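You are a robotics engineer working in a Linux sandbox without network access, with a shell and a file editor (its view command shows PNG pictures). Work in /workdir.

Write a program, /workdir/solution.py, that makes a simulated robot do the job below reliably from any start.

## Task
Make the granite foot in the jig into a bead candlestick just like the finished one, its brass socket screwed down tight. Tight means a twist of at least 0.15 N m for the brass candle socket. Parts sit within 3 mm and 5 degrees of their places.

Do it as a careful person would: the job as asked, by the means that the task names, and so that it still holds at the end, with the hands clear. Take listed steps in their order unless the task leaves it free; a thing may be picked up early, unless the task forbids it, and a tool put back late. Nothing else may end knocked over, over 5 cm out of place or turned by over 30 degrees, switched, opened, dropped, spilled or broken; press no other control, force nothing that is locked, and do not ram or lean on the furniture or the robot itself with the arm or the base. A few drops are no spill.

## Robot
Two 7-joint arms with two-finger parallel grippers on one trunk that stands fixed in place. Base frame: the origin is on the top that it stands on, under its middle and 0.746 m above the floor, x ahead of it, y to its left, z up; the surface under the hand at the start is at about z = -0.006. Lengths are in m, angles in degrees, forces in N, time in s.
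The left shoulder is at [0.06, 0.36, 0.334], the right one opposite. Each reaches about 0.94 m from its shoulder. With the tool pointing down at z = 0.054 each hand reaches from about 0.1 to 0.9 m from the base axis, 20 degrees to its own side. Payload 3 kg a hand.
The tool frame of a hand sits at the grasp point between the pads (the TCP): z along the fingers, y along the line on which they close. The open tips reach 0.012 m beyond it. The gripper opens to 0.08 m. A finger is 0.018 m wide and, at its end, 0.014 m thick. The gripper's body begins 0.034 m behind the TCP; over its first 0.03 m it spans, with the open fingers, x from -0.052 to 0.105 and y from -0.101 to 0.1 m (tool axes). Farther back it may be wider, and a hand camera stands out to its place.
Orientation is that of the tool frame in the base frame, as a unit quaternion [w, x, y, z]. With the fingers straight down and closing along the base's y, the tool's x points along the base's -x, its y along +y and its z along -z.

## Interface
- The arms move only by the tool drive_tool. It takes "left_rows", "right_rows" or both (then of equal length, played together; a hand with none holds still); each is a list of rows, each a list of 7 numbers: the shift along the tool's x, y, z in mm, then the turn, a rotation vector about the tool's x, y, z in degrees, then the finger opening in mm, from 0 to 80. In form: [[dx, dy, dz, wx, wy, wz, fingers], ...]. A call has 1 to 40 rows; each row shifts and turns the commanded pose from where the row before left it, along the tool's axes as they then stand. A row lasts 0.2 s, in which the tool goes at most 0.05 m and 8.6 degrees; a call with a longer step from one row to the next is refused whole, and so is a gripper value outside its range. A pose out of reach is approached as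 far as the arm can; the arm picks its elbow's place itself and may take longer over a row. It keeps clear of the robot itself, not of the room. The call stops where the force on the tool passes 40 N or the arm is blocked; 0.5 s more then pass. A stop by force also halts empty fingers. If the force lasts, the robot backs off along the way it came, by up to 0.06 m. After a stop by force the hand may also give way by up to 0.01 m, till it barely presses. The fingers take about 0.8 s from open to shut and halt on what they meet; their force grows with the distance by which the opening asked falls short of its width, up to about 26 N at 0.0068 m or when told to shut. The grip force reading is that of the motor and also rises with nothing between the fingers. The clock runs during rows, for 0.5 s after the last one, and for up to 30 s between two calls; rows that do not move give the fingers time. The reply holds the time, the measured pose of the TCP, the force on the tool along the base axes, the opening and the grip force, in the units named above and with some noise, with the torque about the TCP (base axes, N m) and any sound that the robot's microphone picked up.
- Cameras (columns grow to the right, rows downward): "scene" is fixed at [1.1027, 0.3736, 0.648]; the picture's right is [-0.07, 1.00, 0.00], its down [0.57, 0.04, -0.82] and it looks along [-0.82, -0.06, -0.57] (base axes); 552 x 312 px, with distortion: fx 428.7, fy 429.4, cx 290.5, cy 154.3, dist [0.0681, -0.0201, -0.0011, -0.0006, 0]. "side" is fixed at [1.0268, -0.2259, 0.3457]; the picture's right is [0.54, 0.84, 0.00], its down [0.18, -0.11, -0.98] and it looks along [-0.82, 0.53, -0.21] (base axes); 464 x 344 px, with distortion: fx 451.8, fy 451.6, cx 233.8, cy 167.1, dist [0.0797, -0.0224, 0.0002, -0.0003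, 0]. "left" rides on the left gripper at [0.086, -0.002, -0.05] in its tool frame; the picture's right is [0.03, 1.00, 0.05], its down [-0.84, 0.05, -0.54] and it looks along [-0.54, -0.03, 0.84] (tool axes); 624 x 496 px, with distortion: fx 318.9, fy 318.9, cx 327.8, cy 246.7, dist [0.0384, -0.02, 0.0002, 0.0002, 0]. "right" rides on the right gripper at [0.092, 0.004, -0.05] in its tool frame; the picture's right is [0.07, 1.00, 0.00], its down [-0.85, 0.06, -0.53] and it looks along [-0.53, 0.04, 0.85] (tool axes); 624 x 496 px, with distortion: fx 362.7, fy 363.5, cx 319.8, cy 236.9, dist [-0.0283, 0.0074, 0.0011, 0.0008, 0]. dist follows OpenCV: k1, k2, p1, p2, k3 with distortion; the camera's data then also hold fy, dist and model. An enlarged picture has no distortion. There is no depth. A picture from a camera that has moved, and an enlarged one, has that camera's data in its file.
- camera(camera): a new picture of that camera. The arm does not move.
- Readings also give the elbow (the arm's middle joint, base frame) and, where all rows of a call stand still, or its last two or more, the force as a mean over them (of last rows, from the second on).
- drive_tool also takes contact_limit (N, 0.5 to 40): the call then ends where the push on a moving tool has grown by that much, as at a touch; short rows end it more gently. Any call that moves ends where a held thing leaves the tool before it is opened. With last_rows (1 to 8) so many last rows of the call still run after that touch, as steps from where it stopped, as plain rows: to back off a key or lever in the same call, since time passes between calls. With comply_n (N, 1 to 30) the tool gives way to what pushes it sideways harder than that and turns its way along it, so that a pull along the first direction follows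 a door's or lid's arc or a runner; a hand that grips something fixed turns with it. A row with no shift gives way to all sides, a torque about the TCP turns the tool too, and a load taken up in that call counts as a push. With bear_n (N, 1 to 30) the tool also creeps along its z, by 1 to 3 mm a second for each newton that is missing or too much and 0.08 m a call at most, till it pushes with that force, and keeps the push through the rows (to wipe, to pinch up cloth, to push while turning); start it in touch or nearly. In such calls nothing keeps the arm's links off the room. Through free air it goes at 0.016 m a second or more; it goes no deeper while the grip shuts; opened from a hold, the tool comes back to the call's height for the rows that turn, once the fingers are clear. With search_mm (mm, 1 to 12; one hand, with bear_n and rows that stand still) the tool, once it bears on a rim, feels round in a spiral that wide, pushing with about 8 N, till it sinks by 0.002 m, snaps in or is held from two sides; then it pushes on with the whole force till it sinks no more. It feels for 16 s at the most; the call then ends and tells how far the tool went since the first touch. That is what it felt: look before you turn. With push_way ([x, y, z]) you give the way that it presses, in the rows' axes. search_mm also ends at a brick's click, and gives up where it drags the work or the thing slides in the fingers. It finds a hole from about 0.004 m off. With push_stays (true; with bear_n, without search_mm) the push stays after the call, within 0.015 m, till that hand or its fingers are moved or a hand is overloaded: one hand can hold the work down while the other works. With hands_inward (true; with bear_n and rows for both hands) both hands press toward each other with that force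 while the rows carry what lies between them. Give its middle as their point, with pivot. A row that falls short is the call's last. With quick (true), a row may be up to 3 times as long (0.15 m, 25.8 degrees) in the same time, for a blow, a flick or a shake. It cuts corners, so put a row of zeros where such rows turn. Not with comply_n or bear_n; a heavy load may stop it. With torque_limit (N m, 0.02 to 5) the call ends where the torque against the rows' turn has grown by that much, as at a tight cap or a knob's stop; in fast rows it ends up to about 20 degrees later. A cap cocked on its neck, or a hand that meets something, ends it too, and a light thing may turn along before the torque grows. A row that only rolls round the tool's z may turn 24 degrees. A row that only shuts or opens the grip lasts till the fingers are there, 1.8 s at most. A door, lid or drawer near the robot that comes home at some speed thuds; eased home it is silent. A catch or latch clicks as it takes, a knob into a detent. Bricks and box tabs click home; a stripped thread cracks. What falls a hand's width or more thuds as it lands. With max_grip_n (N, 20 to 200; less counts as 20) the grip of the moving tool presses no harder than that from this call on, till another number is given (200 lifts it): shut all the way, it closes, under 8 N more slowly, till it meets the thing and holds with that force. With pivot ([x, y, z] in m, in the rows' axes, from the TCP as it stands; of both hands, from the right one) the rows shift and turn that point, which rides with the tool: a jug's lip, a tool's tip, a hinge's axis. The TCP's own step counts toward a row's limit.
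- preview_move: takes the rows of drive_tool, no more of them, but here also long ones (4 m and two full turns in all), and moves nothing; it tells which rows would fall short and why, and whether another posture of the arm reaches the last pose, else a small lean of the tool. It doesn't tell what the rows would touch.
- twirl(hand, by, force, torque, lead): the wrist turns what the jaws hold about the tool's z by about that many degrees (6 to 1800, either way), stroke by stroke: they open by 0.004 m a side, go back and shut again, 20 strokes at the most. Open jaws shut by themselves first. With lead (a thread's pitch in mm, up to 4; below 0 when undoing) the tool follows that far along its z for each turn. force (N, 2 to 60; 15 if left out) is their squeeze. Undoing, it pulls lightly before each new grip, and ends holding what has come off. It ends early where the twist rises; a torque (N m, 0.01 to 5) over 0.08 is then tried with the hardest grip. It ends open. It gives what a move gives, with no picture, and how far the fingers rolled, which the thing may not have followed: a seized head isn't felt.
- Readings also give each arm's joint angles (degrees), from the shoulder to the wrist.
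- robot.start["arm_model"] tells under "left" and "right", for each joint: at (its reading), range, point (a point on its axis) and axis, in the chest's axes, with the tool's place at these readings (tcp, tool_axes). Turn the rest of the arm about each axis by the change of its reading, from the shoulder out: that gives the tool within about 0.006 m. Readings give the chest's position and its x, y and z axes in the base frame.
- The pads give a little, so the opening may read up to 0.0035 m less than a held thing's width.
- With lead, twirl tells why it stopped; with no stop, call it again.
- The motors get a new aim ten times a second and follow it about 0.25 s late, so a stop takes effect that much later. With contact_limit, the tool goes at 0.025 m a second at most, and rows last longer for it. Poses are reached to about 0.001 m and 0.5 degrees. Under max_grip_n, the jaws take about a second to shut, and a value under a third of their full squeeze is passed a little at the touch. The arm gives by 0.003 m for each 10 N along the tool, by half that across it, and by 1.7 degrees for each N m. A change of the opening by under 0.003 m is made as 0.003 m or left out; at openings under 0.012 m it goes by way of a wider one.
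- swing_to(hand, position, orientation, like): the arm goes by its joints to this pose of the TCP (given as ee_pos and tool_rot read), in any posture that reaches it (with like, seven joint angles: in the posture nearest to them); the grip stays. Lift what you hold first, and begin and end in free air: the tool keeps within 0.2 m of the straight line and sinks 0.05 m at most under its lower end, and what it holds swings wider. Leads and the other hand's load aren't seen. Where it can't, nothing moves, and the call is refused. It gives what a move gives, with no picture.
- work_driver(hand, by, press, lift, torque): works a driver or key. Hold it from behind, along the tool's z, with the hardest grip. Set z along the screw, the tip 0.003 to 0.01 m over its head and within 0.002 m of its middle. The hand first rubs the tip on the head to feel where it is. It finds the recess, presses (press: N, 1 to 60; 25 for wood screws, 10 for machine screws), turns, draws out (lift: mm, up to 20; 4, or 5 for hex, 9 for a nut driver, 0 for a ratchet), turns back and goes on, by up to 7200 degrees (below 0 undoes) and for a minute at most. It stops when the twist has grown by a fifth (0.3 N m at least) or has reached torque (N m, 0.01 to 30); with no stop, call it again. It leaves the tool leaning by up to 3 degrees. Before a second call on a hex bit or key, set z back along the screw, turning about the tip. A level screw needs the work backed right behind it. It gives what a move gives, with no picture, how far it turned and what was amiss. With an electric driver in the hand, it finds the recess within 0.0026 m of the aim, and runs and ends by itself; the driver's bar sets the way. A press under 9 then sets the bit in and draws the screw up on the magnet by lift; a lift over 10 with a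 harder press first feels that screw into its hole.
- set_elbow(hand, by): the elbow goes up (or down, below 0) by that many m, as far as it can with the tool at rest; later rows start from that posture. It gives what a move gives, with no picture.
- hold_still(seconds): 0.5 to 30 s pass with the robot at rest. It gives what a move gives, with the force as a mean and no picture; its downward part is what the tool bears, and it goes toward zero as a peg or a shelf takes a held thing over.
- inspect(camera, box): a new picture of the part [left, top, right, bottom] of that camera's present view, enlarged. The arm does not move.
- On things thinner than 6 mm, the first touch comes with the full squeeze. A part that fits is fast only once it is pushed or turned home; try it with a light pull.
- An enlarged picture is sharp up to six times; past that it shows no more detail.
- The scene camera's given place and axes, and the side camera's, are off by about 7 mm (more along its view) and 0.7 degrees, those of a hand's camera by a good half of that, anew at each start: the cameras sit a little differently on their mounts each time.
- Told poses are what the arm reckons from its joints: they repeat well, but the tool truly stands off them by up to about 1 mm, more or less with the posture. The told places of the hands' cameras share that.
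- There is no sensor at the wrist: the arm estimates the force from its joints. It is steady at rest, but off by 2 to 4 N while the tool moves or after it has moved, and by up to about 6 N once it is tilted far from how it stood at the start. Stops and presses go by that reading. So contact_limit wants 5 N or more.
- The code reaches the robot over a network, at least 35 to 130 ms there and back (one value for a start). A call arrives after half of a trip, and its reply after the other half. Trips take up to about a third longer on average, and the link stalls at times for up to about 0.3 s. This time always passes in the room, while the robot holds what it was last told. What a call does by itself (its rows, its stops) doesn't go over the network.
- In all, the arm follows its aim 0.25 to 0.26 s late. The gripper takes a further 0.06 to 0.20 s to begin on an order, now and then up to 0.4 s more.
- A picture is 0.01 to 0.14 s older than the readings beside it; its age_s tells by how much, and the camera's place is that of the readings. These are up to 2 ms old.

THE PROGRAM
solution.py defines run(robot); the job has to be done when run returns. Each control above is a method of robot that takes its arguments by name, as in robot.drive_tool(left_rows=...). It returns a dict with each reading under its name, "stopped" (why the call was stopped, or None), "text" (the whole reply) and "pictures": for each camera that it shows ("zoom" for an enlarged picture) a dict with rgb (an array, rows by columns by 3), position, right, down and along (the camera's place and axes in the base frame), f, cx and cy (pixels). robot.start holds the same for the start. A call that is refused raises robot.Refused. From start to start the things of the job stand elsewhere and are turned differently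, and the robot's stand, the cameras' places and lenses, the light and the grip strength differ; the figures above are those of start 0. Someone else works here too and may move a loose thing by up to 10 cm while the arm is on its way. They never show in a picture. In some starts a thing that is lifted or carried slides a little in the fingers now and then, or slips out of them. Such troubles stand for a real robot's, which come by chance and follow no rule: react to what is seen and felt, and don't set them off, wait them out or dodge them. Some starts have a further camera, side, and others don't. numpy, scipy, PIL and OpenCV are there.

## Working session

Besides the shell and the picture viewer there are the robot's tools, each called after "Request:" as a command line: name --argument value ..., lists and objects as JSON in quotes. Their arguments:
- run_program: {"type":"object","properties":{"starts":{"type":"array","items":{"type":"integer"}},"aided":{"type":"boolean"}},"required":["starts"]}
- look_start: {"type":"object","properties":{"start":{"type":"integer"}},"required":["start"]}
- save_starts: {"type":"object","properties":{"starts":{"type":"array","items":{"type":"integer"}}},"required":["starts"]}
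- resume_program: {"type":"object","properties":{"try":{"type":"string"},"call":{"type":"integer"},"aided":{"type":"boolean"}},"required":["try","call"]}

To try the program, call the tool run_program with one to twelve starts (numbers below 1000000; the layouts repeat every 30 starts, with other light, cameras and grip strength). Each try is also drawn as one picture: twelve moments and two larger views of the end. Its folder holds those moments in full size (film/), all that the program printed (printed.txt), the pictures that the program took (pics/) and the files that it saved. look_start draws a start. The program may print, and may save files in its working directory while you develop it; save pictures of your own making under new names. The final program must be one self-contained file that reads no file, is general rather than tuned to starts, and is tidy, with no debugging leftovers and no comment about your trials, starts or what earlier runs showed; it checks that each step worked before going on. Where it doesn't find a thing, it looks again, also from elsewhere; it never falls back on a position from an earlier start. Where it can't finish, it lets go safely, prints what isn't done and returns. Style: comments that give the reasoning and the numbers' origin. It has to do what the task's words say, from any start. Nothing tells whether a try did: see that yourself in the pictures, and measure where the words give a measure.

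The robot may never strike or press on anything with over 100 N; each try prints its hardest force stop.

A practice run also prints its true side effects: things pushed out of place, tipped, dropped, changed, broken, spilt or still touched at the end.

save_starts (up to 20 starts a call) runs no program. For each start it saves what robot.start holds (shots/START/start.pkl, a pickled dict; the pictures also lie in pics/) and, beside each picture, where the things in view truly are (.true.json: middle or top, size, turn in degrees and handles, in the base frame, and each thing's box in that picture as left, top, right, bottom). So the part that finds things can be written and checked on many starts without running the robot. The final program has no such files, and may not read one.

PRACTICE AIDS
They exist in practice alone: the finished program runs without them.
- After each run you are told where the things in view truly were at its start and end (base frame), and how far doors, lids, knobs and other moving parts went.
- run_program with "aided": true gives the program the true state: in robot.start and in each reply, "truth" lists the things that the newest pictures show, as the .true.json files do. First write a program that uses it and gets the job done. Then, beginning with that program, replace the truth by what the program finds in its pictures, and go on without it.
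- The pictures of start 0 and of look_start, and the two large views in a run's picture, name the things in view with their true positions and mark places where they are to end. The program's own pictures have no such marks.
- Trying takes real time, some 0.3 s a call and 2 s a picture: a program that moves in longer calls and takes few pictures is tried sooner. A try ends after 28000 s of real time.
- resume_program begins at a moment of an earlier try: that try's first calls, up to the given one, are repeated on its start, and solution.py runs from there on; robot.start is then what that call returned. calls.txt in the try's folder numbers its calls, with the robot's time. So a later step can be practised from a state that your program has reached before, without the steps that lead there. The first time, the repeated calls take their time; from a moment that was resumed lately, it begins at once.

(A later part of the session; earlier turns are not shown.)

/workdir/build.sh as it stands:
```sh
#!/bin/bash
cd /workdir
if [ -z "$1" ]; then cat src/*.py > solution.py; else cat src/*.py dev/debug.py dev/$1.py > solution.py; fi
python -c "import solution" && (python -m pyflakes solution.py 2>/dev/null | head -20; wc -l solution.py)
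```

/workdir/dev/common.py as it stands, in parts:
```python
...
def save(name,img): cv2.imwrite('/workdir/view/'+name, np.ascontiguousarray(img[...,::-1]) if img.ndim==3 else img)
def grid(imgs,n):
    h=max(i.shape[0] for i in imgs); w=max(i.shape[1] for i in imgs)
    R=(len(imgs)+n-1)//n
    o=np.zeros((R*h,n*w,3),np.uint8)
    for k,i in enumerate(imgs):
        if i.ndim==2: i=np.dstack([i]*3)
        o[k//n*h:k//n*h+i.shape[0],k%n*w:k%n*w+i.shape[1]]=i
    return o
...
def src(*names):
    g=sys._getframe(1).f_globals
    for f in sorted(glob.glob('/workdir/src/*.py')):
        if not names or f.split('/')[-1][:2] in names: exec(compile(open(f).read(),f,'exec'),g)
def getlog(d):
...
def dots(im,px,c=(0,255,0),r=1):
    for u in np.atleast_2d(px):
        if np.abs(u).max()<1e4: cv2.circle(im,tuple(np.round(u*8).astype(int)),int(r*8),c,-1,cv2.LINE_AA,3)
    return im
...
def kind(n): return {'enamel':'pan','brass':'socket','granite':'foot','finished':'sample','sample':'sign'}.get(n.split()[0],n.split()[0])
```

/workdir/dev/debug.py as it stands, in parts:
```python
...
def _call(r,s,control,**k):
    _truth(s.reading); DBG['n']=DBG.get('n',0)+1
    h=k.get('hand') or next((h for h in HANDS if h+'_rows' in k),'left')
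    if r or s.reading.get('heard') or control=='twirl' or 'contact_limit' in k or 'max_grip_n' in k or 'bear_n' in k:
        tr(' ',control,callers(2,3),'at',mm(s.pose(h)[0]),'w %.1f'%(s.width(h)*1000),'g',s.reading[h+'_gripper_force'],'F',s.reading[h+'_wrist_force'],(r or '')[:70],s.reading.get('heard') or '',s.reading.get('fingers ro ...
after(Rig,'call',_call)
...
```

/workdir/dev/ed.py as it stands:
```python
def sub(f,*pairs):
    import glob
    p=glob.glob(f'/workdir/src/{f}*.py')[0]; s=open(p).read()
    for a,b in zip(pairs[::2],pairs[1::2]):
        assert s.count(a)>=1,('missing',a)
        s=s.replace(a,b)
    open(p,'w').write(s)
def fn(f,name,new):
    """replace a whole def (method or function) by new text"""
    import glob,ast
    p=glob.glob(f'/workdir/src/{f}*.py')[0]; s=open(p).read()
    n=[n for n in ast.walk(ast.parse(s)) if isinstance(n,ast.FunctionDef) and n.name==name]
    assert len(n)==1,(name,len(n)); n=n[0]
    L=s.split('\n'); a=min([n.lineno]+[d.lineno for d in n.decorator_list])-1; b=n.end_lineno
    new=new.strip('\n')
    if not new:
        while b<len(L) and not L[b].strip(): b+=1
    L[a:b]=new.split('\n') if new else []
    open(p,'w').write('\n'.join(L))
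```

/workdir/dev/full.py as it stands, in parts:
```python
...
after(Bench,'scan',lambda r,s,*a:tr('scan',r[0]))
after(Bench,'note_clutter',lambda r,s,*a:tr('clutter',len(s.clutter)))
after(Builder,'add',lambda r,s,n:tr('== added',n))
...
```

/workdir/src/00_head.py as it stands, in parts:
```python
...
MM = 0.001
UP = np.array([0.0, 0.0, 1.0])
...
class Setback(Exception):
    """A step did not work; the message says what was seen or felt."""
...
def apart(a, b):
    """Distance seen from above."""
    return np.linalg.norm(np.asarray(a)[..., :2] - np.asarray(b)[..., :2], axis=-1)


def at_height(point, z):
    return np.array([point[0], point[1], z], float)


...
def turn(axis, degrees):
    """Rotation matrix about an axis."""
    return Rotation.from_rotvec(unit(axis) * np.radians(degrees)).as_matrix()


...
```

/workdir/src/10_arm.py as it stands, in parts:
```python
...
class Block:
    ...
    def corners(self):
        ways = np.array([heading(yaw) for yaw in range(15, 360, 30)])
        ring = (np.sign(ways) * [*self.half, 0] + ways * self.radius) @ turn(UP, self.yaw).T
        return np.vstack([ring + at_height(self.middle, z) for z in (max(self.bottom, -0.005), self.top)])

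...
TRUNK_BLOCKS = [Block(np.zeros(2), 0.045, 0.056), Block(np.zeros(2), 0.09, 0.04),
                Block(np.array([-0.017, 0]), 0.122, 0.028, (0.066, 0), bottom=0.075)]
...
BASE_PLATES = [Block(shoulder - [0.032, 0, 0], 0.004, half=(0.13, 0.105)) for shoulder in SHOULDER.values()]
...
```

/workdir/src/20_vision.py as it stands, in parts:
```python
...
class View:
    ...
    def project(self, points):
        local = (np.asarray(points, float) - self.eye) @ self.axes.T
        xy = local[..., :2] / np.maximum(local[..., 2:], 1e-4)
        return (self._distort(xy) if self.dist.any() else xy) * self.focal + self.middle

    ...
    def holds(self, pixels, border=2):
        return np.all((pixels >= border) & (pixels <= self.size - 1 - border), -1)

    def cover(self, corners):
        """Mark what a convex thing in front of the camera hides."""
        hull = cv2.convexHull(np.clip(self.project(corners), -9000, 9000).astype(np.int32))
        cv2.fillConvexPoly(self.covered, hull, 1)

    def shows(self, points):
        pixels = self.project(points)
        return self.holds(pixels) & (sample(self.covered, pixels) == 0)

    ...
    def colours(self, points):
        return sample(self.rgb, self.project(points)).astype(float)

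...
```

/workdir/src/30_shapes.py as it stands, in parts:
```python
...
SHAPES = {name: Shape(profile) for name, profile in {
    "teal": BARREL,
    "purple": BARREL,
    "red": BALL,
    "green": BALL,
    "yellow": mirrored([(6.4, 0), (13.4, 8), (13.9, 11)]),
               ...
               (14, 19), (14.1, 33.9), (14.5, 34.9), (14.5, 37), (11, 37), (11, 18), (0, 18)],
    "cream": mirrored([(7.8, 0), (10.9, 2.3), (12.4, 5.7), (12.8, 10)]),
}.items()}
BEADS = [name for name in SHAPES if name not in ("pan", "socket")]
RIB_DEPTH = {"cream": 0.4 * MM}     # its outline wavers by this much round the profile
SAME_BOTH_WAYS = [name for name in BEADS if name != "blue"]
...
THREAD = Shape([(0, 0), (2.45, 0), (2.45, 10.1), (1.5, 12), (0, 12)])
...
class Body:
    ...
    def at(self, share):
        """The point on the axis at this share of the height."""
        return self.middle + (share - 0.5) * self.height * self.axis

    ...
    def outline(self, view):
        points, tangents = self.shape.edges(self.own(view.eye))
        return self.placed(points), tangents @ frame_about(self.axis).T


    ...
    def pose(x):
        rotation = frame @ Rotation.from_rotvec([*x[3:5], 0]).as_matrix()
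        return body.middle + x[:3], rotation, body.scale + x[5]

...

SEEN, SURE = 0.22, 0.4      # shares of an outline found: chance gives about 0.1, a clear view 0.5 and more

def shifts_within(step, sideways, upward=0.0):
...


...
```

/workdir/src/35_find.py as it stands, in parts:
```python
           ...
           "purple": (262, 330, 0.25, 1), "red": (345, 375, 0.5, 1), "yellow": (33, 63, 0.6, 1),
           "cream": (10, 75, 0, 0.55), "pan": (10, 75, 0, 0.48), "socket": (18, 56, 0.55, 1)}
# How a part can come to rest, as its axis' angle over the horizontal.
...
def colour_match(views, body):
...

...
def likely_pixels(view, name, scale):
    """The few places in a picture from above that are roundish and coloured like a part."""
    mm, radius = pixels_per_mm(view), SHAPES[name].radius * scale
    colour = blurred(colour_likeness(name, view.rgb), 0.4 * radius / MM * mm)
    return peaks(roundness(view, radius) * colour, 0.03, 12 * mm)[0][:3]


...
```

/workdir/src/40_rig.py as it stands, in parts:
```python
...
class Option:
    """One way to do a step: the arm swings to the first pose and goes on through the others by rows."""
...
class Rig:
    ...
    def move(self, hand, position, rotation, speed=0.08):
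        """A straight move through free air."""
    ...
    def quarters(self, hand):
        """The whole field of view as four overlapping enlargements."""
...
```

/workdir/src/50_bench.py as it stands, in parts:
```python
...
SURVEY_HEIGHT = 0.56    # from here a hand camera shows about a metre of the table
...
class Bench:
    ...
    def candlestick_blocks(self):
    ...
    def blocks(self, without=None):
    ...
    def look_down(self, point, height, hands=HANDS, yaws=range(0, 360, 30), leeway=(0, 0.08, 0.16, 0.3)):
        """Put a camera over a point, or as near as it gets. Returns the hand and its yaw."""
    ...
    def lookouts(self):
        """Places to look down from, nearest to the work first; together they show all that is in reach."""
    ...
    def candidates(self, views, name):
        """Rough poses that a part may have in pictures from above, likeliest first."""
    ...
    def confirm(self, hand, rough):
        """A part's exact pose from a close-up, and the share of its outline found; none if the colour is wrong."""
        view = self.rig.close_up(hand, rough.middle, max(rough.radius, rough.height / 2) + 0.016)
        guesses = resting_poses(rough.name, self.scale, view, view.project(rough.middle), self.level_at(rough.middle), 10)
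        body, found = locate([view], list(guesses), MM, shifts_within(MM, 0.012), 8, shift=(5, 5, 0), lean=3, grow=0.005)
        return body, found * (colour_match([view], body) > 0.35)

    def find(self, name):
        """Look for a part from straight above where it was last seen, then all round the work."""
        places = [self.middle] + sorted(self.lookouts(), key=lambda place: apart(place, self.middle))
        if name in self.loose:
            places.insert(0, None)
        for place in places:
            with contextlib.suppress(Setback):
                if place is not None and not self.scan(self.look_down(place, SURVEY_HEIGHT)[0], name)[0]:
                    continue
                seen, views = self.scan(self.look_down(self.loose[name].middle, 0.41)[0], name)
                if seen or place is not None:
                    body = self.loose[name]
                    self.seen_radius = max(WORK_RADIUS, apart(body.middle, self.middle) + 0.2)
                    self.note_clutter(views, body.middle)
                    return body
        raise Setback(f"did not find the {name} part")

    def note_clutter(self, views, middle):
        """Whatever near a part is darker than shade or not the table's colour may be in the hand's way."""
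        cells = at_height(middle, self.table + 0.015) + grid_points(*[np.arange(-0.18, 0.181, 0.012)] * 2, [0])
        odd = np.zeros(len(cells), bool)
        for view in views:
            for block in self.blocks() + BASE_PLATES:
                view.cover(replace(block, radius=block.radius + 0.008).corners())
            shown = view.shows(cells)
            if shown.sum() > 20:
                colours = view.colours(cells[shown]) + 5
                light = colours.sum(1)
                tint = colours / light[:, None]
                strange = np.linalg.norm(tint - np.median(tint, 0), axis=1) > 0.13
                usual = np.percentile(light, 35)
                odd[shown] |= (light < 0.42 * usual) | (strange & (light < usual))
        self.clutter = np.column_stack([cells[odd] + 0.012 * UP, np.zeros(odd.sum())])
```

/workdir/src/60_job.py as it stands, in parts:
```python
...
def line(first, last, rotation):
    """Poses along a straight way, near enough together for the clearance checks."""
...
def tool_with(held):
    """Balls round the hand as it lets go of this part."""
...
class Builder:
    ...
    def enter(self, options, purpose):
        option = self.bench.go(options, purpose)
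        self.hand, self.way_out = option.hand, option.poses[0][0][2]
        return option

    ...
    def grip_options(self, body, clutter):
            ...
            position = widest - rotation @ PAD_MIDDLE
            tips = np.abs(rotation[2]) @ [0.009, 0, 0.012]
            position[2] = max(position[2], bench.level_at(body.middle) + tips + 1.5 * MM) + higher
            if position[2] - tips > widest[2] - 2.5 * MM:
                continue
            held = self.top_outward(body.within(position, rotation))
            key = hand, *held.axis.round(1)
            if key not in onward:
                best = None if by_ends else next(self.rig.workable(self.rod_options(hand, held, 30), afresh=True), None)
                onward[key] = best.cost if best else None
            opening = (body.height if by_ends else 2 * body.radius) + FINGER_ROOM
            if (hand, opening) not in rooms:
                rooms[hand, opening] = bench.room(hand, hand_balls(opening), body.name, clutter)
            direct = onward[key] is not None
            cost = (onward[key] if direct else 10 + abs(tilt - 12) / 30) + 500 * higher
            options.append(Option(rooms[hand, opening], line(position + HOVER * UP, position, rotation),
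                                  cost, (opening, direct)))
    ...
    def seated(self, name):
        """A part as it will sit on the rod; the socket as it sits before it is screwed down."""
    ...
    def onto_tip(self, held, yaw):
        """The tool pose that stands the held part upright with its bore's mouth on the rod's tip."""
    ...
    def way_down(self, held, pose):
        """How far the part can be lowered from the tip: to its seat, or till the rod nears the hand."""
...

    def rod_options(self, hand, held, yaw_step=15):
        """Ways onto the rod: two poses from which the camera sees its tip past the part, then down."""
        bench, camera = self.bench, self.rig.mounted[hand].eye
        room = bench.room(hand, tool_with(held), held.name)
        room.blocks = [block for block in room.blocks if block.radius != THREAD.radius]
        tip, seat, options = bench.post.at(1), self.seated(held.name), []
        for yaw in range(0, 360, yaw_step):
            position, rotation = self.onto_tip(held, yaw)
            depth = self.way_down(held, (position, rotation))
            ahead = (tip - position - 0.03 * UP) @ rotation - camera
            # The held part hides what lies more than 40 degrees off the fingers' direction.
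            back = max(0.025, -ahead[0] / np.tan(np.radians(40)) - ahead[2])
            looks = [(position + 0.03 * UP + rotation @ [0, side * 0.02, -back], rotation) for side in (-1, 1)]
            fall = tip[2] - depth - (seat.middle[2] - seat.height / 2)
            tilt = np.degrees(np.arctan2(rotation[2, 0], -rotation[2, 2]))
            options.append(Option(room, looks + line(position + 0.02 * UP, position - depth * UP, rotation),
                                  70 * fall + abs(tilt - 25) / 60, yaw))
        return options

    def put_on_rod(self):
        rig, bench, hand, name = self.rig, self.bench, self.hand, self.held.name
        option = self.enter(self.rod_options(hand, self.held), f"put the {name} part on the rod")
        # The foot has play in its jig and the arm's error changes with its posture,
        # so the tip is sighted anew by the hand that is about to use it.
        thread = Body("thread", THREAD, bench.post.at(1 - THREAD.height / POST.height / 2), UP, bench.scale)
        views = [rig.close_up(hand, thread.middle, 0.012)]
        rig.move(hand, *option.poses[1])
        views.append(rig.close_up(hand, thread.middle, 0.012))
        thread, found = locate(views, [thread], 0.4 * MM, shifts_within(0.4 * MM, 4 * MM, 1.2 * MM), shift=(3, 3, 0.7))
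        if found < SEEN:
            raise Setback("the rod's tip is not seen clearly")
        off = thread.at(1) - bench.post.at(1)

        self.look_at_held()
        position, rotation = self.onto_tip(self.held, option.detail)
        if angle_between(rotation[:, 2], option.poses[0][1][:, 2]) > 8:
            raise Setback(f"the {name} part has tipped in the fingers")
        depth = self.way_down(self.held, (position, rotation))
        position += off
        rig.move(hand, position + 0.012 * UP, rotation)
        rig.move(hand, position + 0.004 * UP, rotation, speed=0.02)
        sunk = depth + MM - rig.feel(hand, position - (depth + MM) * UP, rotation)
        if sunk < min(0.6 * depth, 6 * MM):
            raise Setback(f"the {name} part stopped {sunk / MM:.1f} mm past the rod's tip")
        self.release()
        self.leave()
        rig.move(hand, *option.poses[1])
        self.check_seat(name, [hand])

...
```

View /workdir/view/log.png

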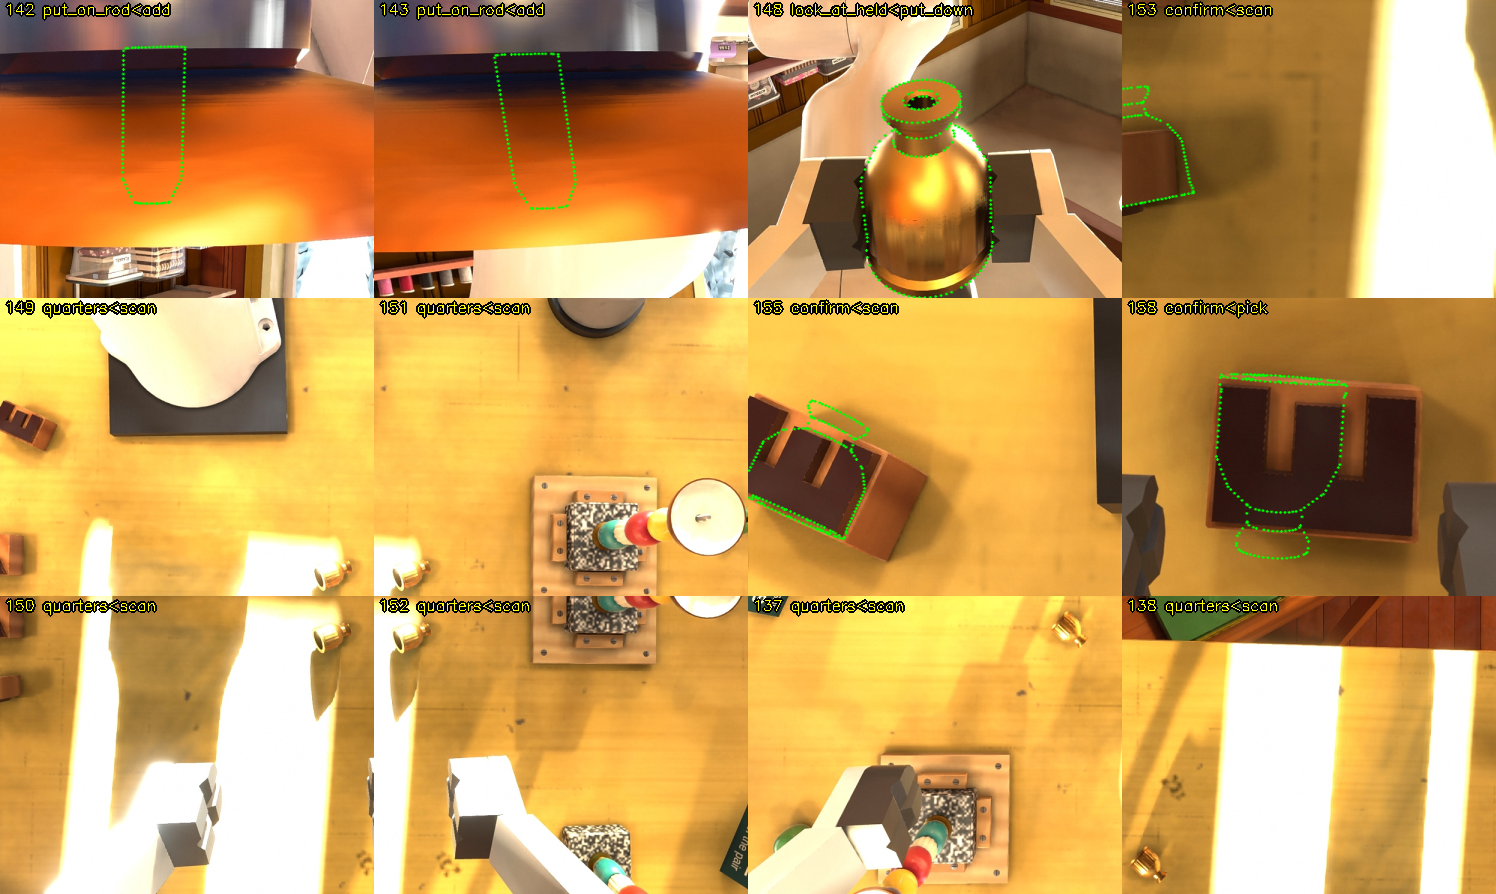

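```bash
cd /workdir/dev && python - <<'EOF'
from ed import *
sub('30','(10.9, 2.3), (12.4, 5.7), (12.8, 10)','(10.8, 2.3), (12.2, 5.7), (12.6, 10)','"cream": 0.4 * MM','"cream": 0.5 * MM','SEEN, SURE = 0.22, 0.4 ','SEEN, SURE = 0.22, 0.38')
sub('35','"socket": (18, 56, 0.55, 1)','"socket": (18, 56, 0.38, 1)','12 * mm)[0][:3]','12 * mm)[0][:4]')
fn('50','scan','''
    def scan(self, hand, wanted, needed):
        """Look from above for the wanted part, and keep track of the others.
        Returns whether the needed share of its outline was found, and the pictures."""
        views, seen = self.rig.quarters(hand), False
        for view, block in itertools.product(views, self.candlestick_blocks() + TRUNK_BLOCKS):
            view.cover(block.corners())
        for name in SHAPES:
            known = self.loose.get(name)
            below = known and apart(known.middle, views[0].eye) < 0.25
            if name != wanted and (known and not below or name in [body.name for body in self.stack]):
                continue
            roughs = self.candidates(views, name)
            if below and name != wanted and any(apart(rough.middle, known.middle) < 0.01 for rough in roughs):
                body, found = known, SURE
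            else:
                body, found = self.best_confirmed(hand, [known] * bool(below) + roughs[:5 if name == wanted else 2])
            if found >= (needed if name == wanted else SURE):
                self.loose[name], seen = body, seen or name == wanted
                for view in views:      # so that it is not taken for another part as well
                    view.cover(body.outline(view)[0])
        return seen, views

    def best_confirmed(self, hand, roughs):
        best = None, 0.0
        for rough in roughs:
            best = max(best, self.confirm(hand, rough), key=lambda fit: fit[1])
            if best[1] > SURE + 0.05:
                break
        return best
''')
sub('50','''        return body, found * (colour_match([view], body) > 0.35)''','''        in_sight = view.shows(body.outline(view)[0]).mean()
        return body, found * min(in_sight / 0.8, 1) * (colour_match([view], body) > 0.4)''')
fn('50','find','''
    def find(self, name):
        """Look for a part from straight above where it was last seen, then all round the work.
        A doubtful match will do only when a whole round has shown no clear one."""
        places = [None] * (name in self.loose) + [self.middle] + self.lookouts()
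        for needed, place in itertools.product((SURE, SEEN), places):
            with contextlib.suppress(Setback):
                if place is None or self.scan(self.look_down(place, SURVEY_HEIGHT)[0], name, needed)[0]:
                    seen, views = self.scan(self.look_down(self.loose[name].middle, 0.41)[0], name, needed)
                    if seen or place is not None:
                        body = self.loose[name]
                        self.seen_radius = max(self.seen_radius, apart(body.middle, self.middle) + 0.2)
                        self.note_clutter(views, body.middle)
                        return body
        raise Setback(f"did not find the {name} part")
''')
fn('50','note_clutter','''
    def note_clutter(self, views, middle):
        """Whatever near a part is darker than shade, or greener than wood as the sample's sign is,
        may be in the hand's way."""
        cells = at_height(middle, self.table + 0.015) + shifts_within(0.01, 0.18)
        odd = np.zeros(len(cells), bool)
        for view in views:
            for block in self.blocks() + BASE_PLATES:
                view.cover(replace(block, radius=block.radius + 0.008).corners())
            shown = view.shows(cells)
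            red, green, blue = view.colours(cells[shown]).T + 5
            odd[shown] |= (red < 0.85 * green) | (red + green + blue < 0.35 * np.percentile(view.rgb.sum(2), 25))
        self.clutter = np.column_stack([cells[odd] + 0.012 * UP, np.zeros(odd.sum())])
''')
fn('60','rod_options','''
    def rod_options(self, hand, held, yaw_step=15):
        """Ways onto the rod: two poses from which the camera sees its tip past the part, then over it and down."""
        bench = self.bench
        room = bench.room(hand, tool_with(held), held.name)
        room.blocks = [block for block in room.blocks if block.radius != THREAD.radius]     # way_down minds the rod
        tip, seat, options = bench.post.at(1), self.seated(held.name), []
        for yaw in range(0, 360, yaw_step):
            position, rotation = self.onto_tip(held, yaw)
            depth = self.way_down(held, (position, rotation))
            tilt = np.degrees(np.arctan2(rotation[2, 0], -rotation[2, 2]))
            # Lines of sight 8 to 34 degrees off the fingers' direction are in the picture and pass the part.
            # Within 60 degrees of the vertical they also pass the pan's rim.
            sight = np.clip(tilt, 8, 34)
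            if abs(tilt - sight) <= 60:
                ahead = self.rig.mounted[hand].eye + turn([0, 1, 0], -sight) @ [0, 0, 0.15]
                looks = [tip - rotation @ (ahead + [0, side * 0.025, 0]) for side in (-1, 1)]
                over = position + 0.02 * UP
                poses = [(place, rotation) for place in (*looks, at_height(looks[1], max(looks[1][2], over[2])))]
                fall = tip[2] - depth - (seat.middle[2] - seat.height / 2)
                options.append(Option(room, poses + line(over, position - depth * UP, rotation),
                                      70 * fall + abs(tilt - 25) / 60, yaw))
        return options
''')
sub('60','shift=(3, 3, 0.7))','shift=(3, 3, 0.7), grow=0.05)','''        rig.move(hand, position + 0.012 * UP, rotation)
''','''        rig.move(hand, *option.poses[2])
        rig.move(hand, position + 0.015 * UP, rotation)
''','''        rig.move(hand, *option.poses[1])
        self.check_seat''','''        rig.move(hand, at_height(option.poses[1][0], rig.pose(hand)[0][2]), rotation)
        self.check_seat''',
'''        self.hand, self.way_out = option.hand, option.poses[0][0][2]
''','''        self.hand, self.way_out = option.hand, option.poses[0][0][2]
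''','''        # The foot has play in its jig''','''        self.way_out = bench.post.at(1)[2] + 0.065      # the finger tips then pass over a socket on the rod
        # The foot has play in its jig''')
EOF
sed -i "s/s.reading.get('strokes') or '')/(s.reading['strokes'],s.joints(h)[6]) if 'strokes' in s.reading else '')/" debug.py
cat > t.py <<'EOF'
from common import *
src()
ims=[]
for r in ('015_start50','019_start50','019_start39','015_start33','014_start30','013_start34'):
    D=getlog(r); L=D['log']; T={kind(n):t for n,t in D['truth'].items()}
    if 'sign' not in T: continue
    P=np.array(T['sign']['centre']); k=0
    for e in L[::-1]:
        if 'quarters' not in e['tag'] or k>=2: continue
        v=view(e)
        if not v.holds(v.project(P),50) or not v.shows(P[None])[0]: continue
        k+=1
        b=Bench.__new__(Bench); b.table=T['sign']['foot_top_z'][0]; b.seen_radius=-1
        b.note_clutter([v],P); ims.append(cv2.resize(dots(v.rgb.copy(),v.project(b.clutter[:,:3]-0.012*UP),(255,0,255),2),None,fx=.5,fy=.5,interpolation=cv2.INTER_AREA))
save('log.png',grid(ims,5))
EOF
python t.py; cd ..; ./build.sh full
```

```text
1950 solution.py
```

View /workdir/view/log.png

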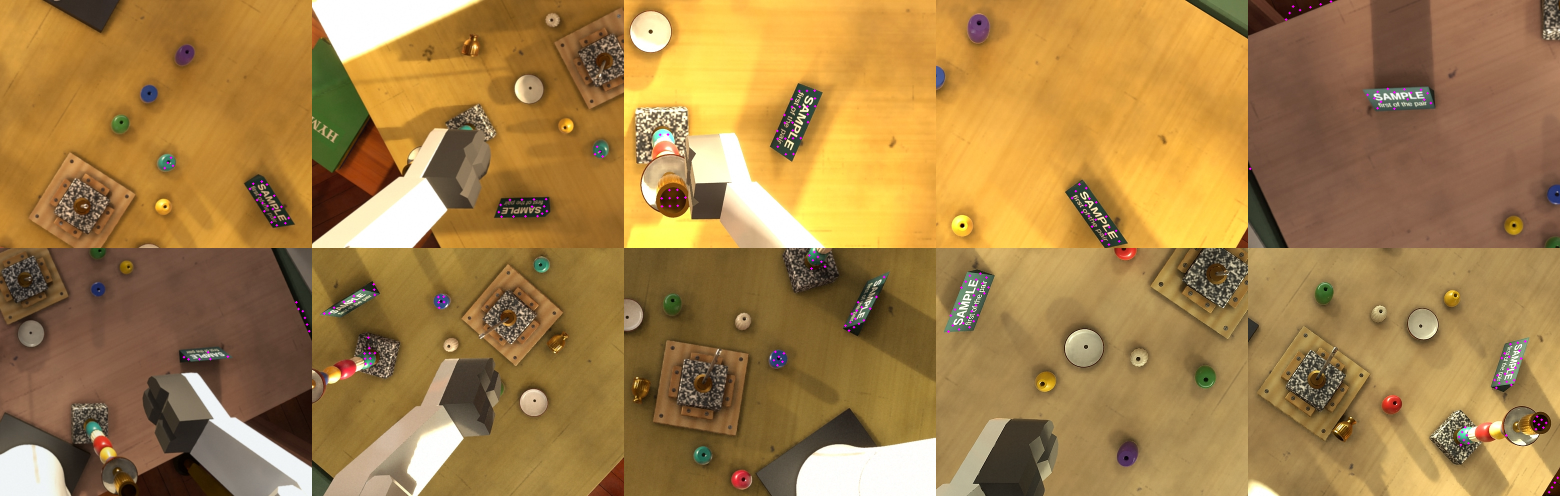

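```bash
cd /workdir && ls && wc -l src/*.py && cat src/00_head.py src/10_arm.py
```

```text
build.sh
dev
pics
runs
shots
solution.py
src
start0
view
   72 src/00_head.py
  283 src/10_arm.py
  192 src/20_vision.py
  220 src/30_shapes.py
  151 src/35_find.py
  259 src/40_rig.py
  292 src/50_bench.py
  399 src/60_job.py
 1868 total
"""Build a bead candlestick like the finished sample and screw its socket down."""

import contextlib
import heapq
import itertools
from dataclasses import dataclass, replace
from functools import cache, partial

import cv2
import numpy as np
from scipy import ndimage
from scipy.optimize import least_squares
from scipy.spatial import Delaunay
from scipy.spatial.transform import Rotation

MM = 0.001
UP = np.array([0.0, 0.0, 1.0])
HANDS = ("left", "right")


class Setback(Exception):
    """A step did not work; the message says what was seen or felt."""


class Slipped(Exception):
    """The part in the hand has left the fingers."""


def unit(v):
    v = np.asarray(v, float)
    return v / (np.linalg.norm(v, axis=-1, keepdims=True) + 1e-12)


def apart(a, b):
    """Distance seen from above."""
    return np.linalg.norm(np.asarray(a)[..., :2] - np.asarray(b)[..., :2], axis=-1)


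def at_height(point, z):
    return np.array([point[0], point[1], z], float)


def heading(yaw):
    return np.array([np.cos(np.radians(yaw)), np.sin(np.radians(yaw)), 0.0])


def turn(axis, degrees):
    """Rotation matrix about an axis."""
    return Rotation.from_rotvec(unit(axis) * np.radians(degrees)).as_matrix()


def angle_between(a, b):
    return np.degrees(np.arccos(np.clip(unit(a) @ unit(b), -1, 1)))


def frame_about(axis):
    """Some right-handed frame whose third column is the axis."""
    axis = unit(axis)
    first = unit(np.cross([0, 1, 0] if abs(axis[2]) > 0.7 else UP, axis))
    return np.column_stack([first, np.cross(axis, first), axis])


def grid_points(*ranges):
    return np.stack(np.meshgrid(*ranges, indexing="ij"), -1).reshape(-1, len(ranges))


def tool_rotation(yaw, tilt):
    """Fingers down, turned by yaw about the vertical, then tilted about their
    closing line. A positive tilt lifts the camera; at 33 degrees it looks straight down."""
    return turn(UP, yaw) @ np.diag([-1.0, 1.0, -1.0]) @ turn([0, 1, 0], tilt)




# ---------------------------------------------------------------------------
# The arms: kinematics, clearance and free ways
# ---------------------------------------------------------------------------
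# The robot's own moves ignore the room, so the program works out postures and ways itself.

SHOULDER = {"left": np.array([0.06, 0.36, 0.334]), "right": np.array([0.06, -0.36, 0.334])}
# The axes in arm_model are those of a Franka Panda. These are its modified Denavit-Hartenberg
# rows (a, d, alpha), ending at the TCP, and the way from readings to its angles.
LINKS = [(0, 0, 0), (0, 0, -90), (0, 0.316, 90), (0.0825, 0, 90),
         (-0.0825, 0.384, -90), (0, 0, 90), (0.088, 0.207, 90)]
JOINT_SIGN = {"left": np.array([-1, 1, -1, -1, -1, -1, -1]), "right": np.array([1, 1, 1, -1, 1, -1, 1])}
JOINT_ZERO = np.array([0, 0, 0, 0, 0, 180, 180])
JOINT_LOW = np.array([-164, -99, -164, 6, -164, -33, -209])
JOINT_HIGH = np.array([164, 99, 164, 174, 164, 179, 119])


def link_frames(hand, joints):
    """The seven links' 4 x 4 frames for each posture; the last is the tool's."""
    angles = np.radians(np.atleast_2d(joints) * JOINT_SIGN[hand] + JOINT_ZERO)
    frame, frames = np.eye(4), []
    frame[:3, 3] = SHOULDER[hand]
    for (a, d, alpha), angle in zip(LINKS, angles.T):
        ca, sa, c, s = np.cos(np.radians(alpha)), np.sin(np.radians(alpha)), np.cos(angle), np.sin(angle)
        step = np.tile([[0, 0, 0, a], [0, 0, -sa, -sa * d], [0, 0, ca, ca * d], [0, 0, 0, 1]], (len(c), 1, 1))
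        step[:, :3, 0] = np.column_stack([c, s * ca, s * sa])
        step[:, :3, 1] = np.column_stack([-s, c * ca, c * sa])
        frame = frame @ step
        frames.append(frame)
    return np.stack(frames, 1)


def joint_room(joints):
    """Degrees left to the nearest end of a joint's range."""
    return np.minimum(joints - JOINT_LOW, JOINT_HIGH - joints).min(-1)


def postures_for(hand, position, rotation):
    """The postures that reach a pose, in closed form, for every third degree of the last joint."""
    q7 = np.radians(np.arange(JOINT_LOW[6], JOINT_HIGH[6], 3.0) * JOINT_SIGN[hand][6] + 180)[:, None]
    x6 = rotation[:, 0] * np.cos(q7) - rotation[:, 1] * np.sin(q7)
    y6 = -rotation[:, 2]
    wrist = position + 0.207 * y6 - 0.088 * x6 - SHOULDER[hand]
    upper, fore = np.hypot(0.316, 0.0825), np.hypot(0.384, 0.0825)

    def dot(a, b):
        return (a * b).sum(1, keepdims=True)

    found = []
    with np.errstate(invalid="ignore"):
        # The distance from shoulder to wrist sets the elbow's angle ...
        q4 = (np.arccos((upper ** 2 + fore ** 2 - dot(wrist, wrist)) / (2 * upper * fore))
              + np.arctan2(0.316, 0.0825) + np.arctan2(0.384, 0.0825) - 2 * np.pi)
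        across = 0.0825 * np.cos(q4) + 0.316 * np.sin(q4) - 0.0825
        along = 0.316 * np.cos(q4) - 0.0825 * np.sin(q4) + 0.384
        a, b = dot(wrist, x6), dot(wrist, y6)
        # ... and the forearm and the shoulder each have two ways to fit that triangle.
        for bend, flip in itertools.product((1, -1), repeat=2):
            q6 = (np.arctan2(a, b) + bend * np.arccos(along / np.hypot(a, b)) + 0.5) % (2 * np.pi) - 0.5
            z5, x5 = x6 * np.sin(q6) + y6 * np.cos(q6), x6 * np.cos(q6) - y6 * np.sin(q6)
            x4 = (wrist - along * z5) / across
            q5 = np.arctan2(-dot(x5, np.cross(x4, z5)), dot(x5, x4))
            x3, z3 = x4 * np.cos(q4) - z5 * np.sin(q4), x4 * np.sin(q4) + z5 * np.cos(q4)
            q1, q2 = np.arctan2(flip * z3[:, 1:2], flip * z3[:, :1]), flip * np.arccos(z3[:, 2:])
            z2 = np.hstack([-np.sin(q1), np.cos(q1), 0 * q1])
            q3 = np.arctan2(dot(x3, z2), dot(x3, np.cross(z2, z3)))
            found.append(np.hstack([q1, q2, q3, q4, q5, q6, q7]))
        joints = (np.degrees(np.concatenate(found)) - JOINT_ZERO) * JOINT_SIGN[hand]
        return joints[joint_room(joints) > 3]


def jacobians(frames):
    """Tool motion per joint motion; a radian counts like a quarter of a metre."""
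    axes, origins = frames[..., :3, 2], frames[..., :3, 3]
    return np.concatenate([np.cross(axes, origins[:, -1:] - origins), 0.25 * axes], 2).transpose(0, 2, 1)


def follow(hand, joints, poses):
    """Postures (start, pose, joint) when rows lead each start through the poses, and which starts
    get through. Rows move the joints as little as they can, so the same is done here."""
    joints, track = np.atleast_2d(joints), []
    through = np.ones(len(joints), bool)
    for position, rotation in poses:
        before = joints
        for _ in range(3):
            frames = link_frames(hand, joints)
            twist = Rotation.from_matrix(rotation @ frames[:, 6, :3, :3].transpose(0, 2, 1)).as_rotvec()
            miss = np.hstack([position - frames[:, 6, :3, 3], 0.25 * twist])[..., None]
            slopes = jacobians(frames)
            back = slopes.transpose(0, 2, 1)
            change = back @ np.linalg.solve(slopes @ back + 1e-5 * np.eye(6), miss)
            joints = joints + JOINT_SIGN[hand] * np.degrees(change[..., 0])
        through &= (np.abs(miss).max((1, 2)) < MM) & (np.abs(joints - before).max(1) < 30) & (joint_room(joints) > 2)
        track.append(joints)
    return np.stack(track, 1), through


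def ball_row(first, last, radius, count):
    return [(*point, radius) for point in np.linspace(first, last, count)]


# Balls (x, y, z, radius) that wrap links 1 to 6 in their own frames. The left arm mirrors the right.
LINK_BALLS = {"right": [np.array(balls) for balls in (
    [(0, -0.075, 0, 0.06), (0, -0.03, 0, 0.06), (0, -0.03, -0.07, 0.06)],
    [(0, 0, 0.075, 0.06), (0, -0.06, 0.035, 0.06), (0, -0.12, 0, 0.06), (0, -0.17, 0, 0.06)],
    [(0, 0, -0.1, 0.06), (0.02, 0.01, -0.05, 0.055), (0.08, 0.06, 0, 0.055), (0.08, 0.02, 0, 0.055)],
    [(0, 0, 0.06, 0.055), (0, 0, 0.02, 0.055), (-0.06, 0.05, 0.01, 0.055), (-0.08, 0.095, 0, 0.06)],
    [(0, 0, -0.22, 0.06), (0, 0.05, -0.18, 0.05), *ball_row((0, 0.08, -0.14), (0, 0.095, -0.05), 0.033, 4),
     (0, 0.07, 0, 0.06)],
    [(0, 0, 0.025, 0.056), (0.04, 0.01, 0.02, 0.054), (0.085, -0.01, 0, 0.052), (0.085, 0.04, 0, 0.054)])]}
LINK_BALLS["left"] = [balls * ([1, 1, -1, 1] if i % 2 else [1, -1, 1, 1])
                      for i, balls in enumerate(LINK_BALLS["right"])]


def hand_balls(opening):
    """Balls that wrap the hand in the tool frame. The edges that come nearest the work get small ones."""
    balls = ball_row((0, 0, -0.115), (0, 0, -0.15), 0.05, 2)                        # flange
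    balls += ball_row((0, -0.062, -0.122), (0, 0.062, -0.122), 0.03, 2)             # its buttons
    balls += ball_row((0.03, 0, -0.1), (0.08, 0, -0.083), 0.007, 7) + [(0.1, 0, -0.071, 0.024)]     # camera
    balls += [(-0.036, 0, -0.065, 0.018)]                                           # box on the other side
    for z in (-0.05, -0.08):
        balls += ball_row((-0.048, -0.016, z), (-0.048, 0.016, z), 0.006, 4)
        balls += ball_row((0, -0.083, z - 0.004), (0, 0.083, z - 0.004), 0.021, 9)  # body
    for side in (-1, 1):
        balls += ball_row((side * 0.0135, -0.096, -0.0395), (side * 0.0135, 0.096, -0.0395), 0.006, 17)
        y = side * opening / 2
        balls += ball_row((0, y + side * 0.007, -0.002), (0, y + side * 0.016, -0.028), 0.0105, 4)
        balls += ball_row((-0.003, y + side * 0.007, 0.005), (0.003, y + side * 0.007, 0.005), 0.008, 2)
    return np.array(balls)


def carried(frames, balls):
    """Balls given in a moving frame, placed for each of its poses."""
    centres = balls[:, :3] @ frames[:, :3, :3].transpose(0, 2, 1) + frames[:, None, :3, 3]
    return np.dstack([centres, np.broadcast_to(balls[:, 3], centres.shape[:2])])


def pose_frames(poses):
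    frames = np.tile(np.eye(4), (len(poses), 1, 1))
    frames[:, :3, 3], frames[:, :3, :3] = zip(*poses)
    return frames


@dataclass
class Block:
    """An upright obstacle: a rectangle grown by a radius, between two heights."""
    middle: np.ndarray
    top: float
    radius: float = 0.0
    half: tuple = (0.0, 0.0)
    yaw: float = 0.0
    bottom: float = -1.0

    def corners(self):
        ways = np.array([heading(yaw) for yaw in range(15, 360, 30)])
        ring = (np.sign(ways) * [*self.half, 0] + ways * self.radius) @ turn(UP, self.yaw).T
        return np.vstack([ring + at_height(self.middle, z) for z in (max(self.bottom, -0.005), self.top)])

    def gap(self, balls):
        plan = np.abs((balls[..., :2] - self.middle[:2]) @ turn(UP, self.yaw)[:2, :2]) - self.half
        side = np.linalg.norm(np.maximum(plan, 0), axis=-1) + np.minimum(plan.max(-1), 0) - self.radius
        above = np.maximum(balls[..., 2] - self.top, self.bottom - balls[..., 2])
        outside = np.hypot(np.maximum(side, 0), np.maximum(above, 0))
        return outside + np.minimum(np.maximum(side, above), 0) - balls[..., 3]


# The trunk, measured in pictures: the mast's drum and bracket, each arm's pedestal and column ...
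TRUNK_BLOCKS = [Block(np.zeros(2), 0.045, 0.056), Block(np.zeros(2), 0.09, 0.04),
                Block(np.array([-0.017, 0]), 0.122, 0.028, (0.066, 0), bottom=0.075)]
for _shoulder in SHOULDER.values():
    TRUNK_BLOCKS += [Block(_shoulder - [0.04, 0, 0], 0.05, 0.075, (0.04, 0.015)),
                     Block(_shoulder - [0.025, 0, 0], 0.11, 0.062, (0.025, 0)), Block(_shoulder, 0.3, 0.058)]
# ... and the mast's pole, which leans back, with the head on top.
TRUNK_BALLS = np.array(ball_row((-0.003, 0, 0.12), (-0.11, 0, 0.73), 0.023, 28) + [(-0.1, 0, 0.88, 0.17)])
BASE_PLATES = [Block(shoulder - [0.032, 0, 0], 0.004, half=(0.13, 0.105)) for shoulder in SHOULDER.values()]
OWN_GAP = 0.012         # the controller refuses to come nearer than about this to the robot itself
ELBOW_DOUBT = 0.012     # a swing ends some degrees from the posture asked for, so links get extra room


def ball_gap(balls, others):
    """Least gap between two sets of balls, per pose."""
    a, b = balls[..., :3], others[..., :3]
    squares = (a * a).sum(-1)[..., None] + (b * b).sum(-1)[..., None, :] - 2 * a @ np.swapaxes(b, -1, -2)
    return (np.sqrt(np.abs(squares)) - balls[..., 3:] - others[..., None, :, 3]).min((-1, -2))


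@dataclass
class Surroundings:
    """What one arm has to keep clear of."""
    hand: str
    tool: np.ndarray        # balls round the hand and what it holds
    blocks: list            # things on the table
    balls: np.ndarray       # the mast's pole, the other arm and unknown things
    table: float
    seen_middle: np.ndarray
    seen_radius: float

    UNSEEN_HEIGHT = 0.27    # beyond the surveyed patch stand things as tall as a leaflet stand
    LOOSE_HEIGHT = 0.042    # loose things may be anywhere, so swings pass over all of them

    def _gap(self, balls, doubt=0.0):
        inside = self.seen_radius - np.linalg.norm(balls[..., :2] - self.seen_middle[:2], axis=-1)
        gaps = np.maximum(inside, balls[..., 2] - self.UNSEEN_HEIGHT) - balls[..., 3]
        for blocks, extra in ((self.blocks, doubt), (TRUNK_BLOCKS, OWN_GAP)):
            for block in blocks:
                near = balls[..., 2] - balls[..., 3] < block.top + 0.06
                if near.any():
                    gaps[near] = np.minimum(gaps[near], block.gap(balls[near]) - extra)
        return np.minimum(np.minimum(gaps.min(1), ball_gap(balls, self.balls) - OWN_GAP), 0.045)

    def hand_gap(self, poses):
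        """Clearance of the hand alone. The table is left out: the fingers work just over it."""
        return self._gap(carried(pose_frames(poses), self.tool))

    def link_gap(self, joints):
        """Clearance of the links, and of hand and wrist from their own shoulder."""
        frames = link_frames(self.hand, joints)
        links = [carried(frames[:, i], balls) for i, balls in enumerate(LINK_BALLS[self.hand])]
        hand = carried(frames[:, 6], self.tool[self.tool[:, 3] > 0.01])
        moving = np.hstack(links[2:])
        own = np.minimum(ball_gap(np.hstack([links[4][:, 2:], links[5], hand]), np.hstack(links[:2])) - OWN_GAP,
                         ball_gap(hand[:, 4:], links[4][:, :4]) + 0.01)
        return np.min([self._gap(moving, ELBOW_DOUBT), own,
                       (moving[..., 2] - moving[..., 3]).min(1) - self.table - self.LOOSE_HEIGHT], 0)

    def gap(self, joints):
        """Clearance of the whole arm on its way."""
        hand = carried(link_frames(self.hand, joints)[:, 6], self.tool)
        lowest = (hand[..., 2] - hand[..., 3]).min(1)
        return np.min([self.link_gap(joints), self._gap(hand), lowest - self.table - self.LOOSE_HEIGHT], 0)


def joint_line(first, last, step=3.0):
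    return np.linspace(first, last, int(np.linalg.norm((last - first) * JOINT_WEIGHT) / step) + 2)


JOINT_WEIGHT = np.array([1, 1, 1, 1, 0.7, 0.7, 0.4])   # roughly how far each joint throws the hand
TRAVEL_GAP = 0.025


def find_way(room, start, goal, rng):
    """Postures joined by free straight lines in joint space (RRT-Connect, then shortcuts)."""
    ends = np.array([start, goal])
    end_gaps = room.gap(ends)

    def free_part(first, last):
        line = joint_line(first, last)
        # Near an end that is tight itself, the way only has to be about as clear as that end.
        away = np.linalg.norm((line[:, None] - ends) * JOINT_WEIGHT, axis=-1)
        needed = np.minimum((end_gaps - 2 * MM + 0.4 * MM * np.maximum(away - 10, 0)).min(1), TRAVEL_GAP)
        for at in range(1, len(line), 24):
            blocked = np.flatnonzero(room.gap(line[at:at + 24]) < needed[at:at + 24])
            if len(blocked):
                return line[max(at + blocked[0] - 2, 0)], False
        return last, True

    def grow(tree, target):
        branch = min(tree, key=lambda way: np.linalg.norm((way[-1] - target) * JOINT_WEIGHT))
        reached, arrived = free_part(branch[-1], target)
        tree.append(branch + [reached])
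        return reached, arrived

    trees = [[[start]], [[goal]]]
    joined = grow(trees[0], goal)[1]
    for attempt in range(500):
        if joined:
            break
        tree, other = trees[attempt % 2], trees[1 - attempt % 2]
        target = tree[rng.integers(len(tree))][-1] + rng.normal(0, 20 + attempt / 8, 7) / JOINT_WEIGHT
        reached, _ = grow(tree, np.clip(target, JOINT_LOW + 12, JOINT_HIGH - 12))
        joined = grow(other, reached)[1]
    if not joined:
        raise Setback(f"no free way for the {room.hand} arm")
    way = trees[0][-1] + trees[1][-1][-2::-1]
    for _ in range(3):
        points = [point for a, b in zip(way, way[1:]) for point in np.linspace(a, b, 3, endpoint=False)] + way[-1:]
        way = [points.pop()]
        while points:
            index = next((i for i in range(len(points) - 1) if free_part(way[-1], points[i])[1]), len(points) - 1)
            way.append(points[index])
            del points[index:]
    return way[::-1]
```

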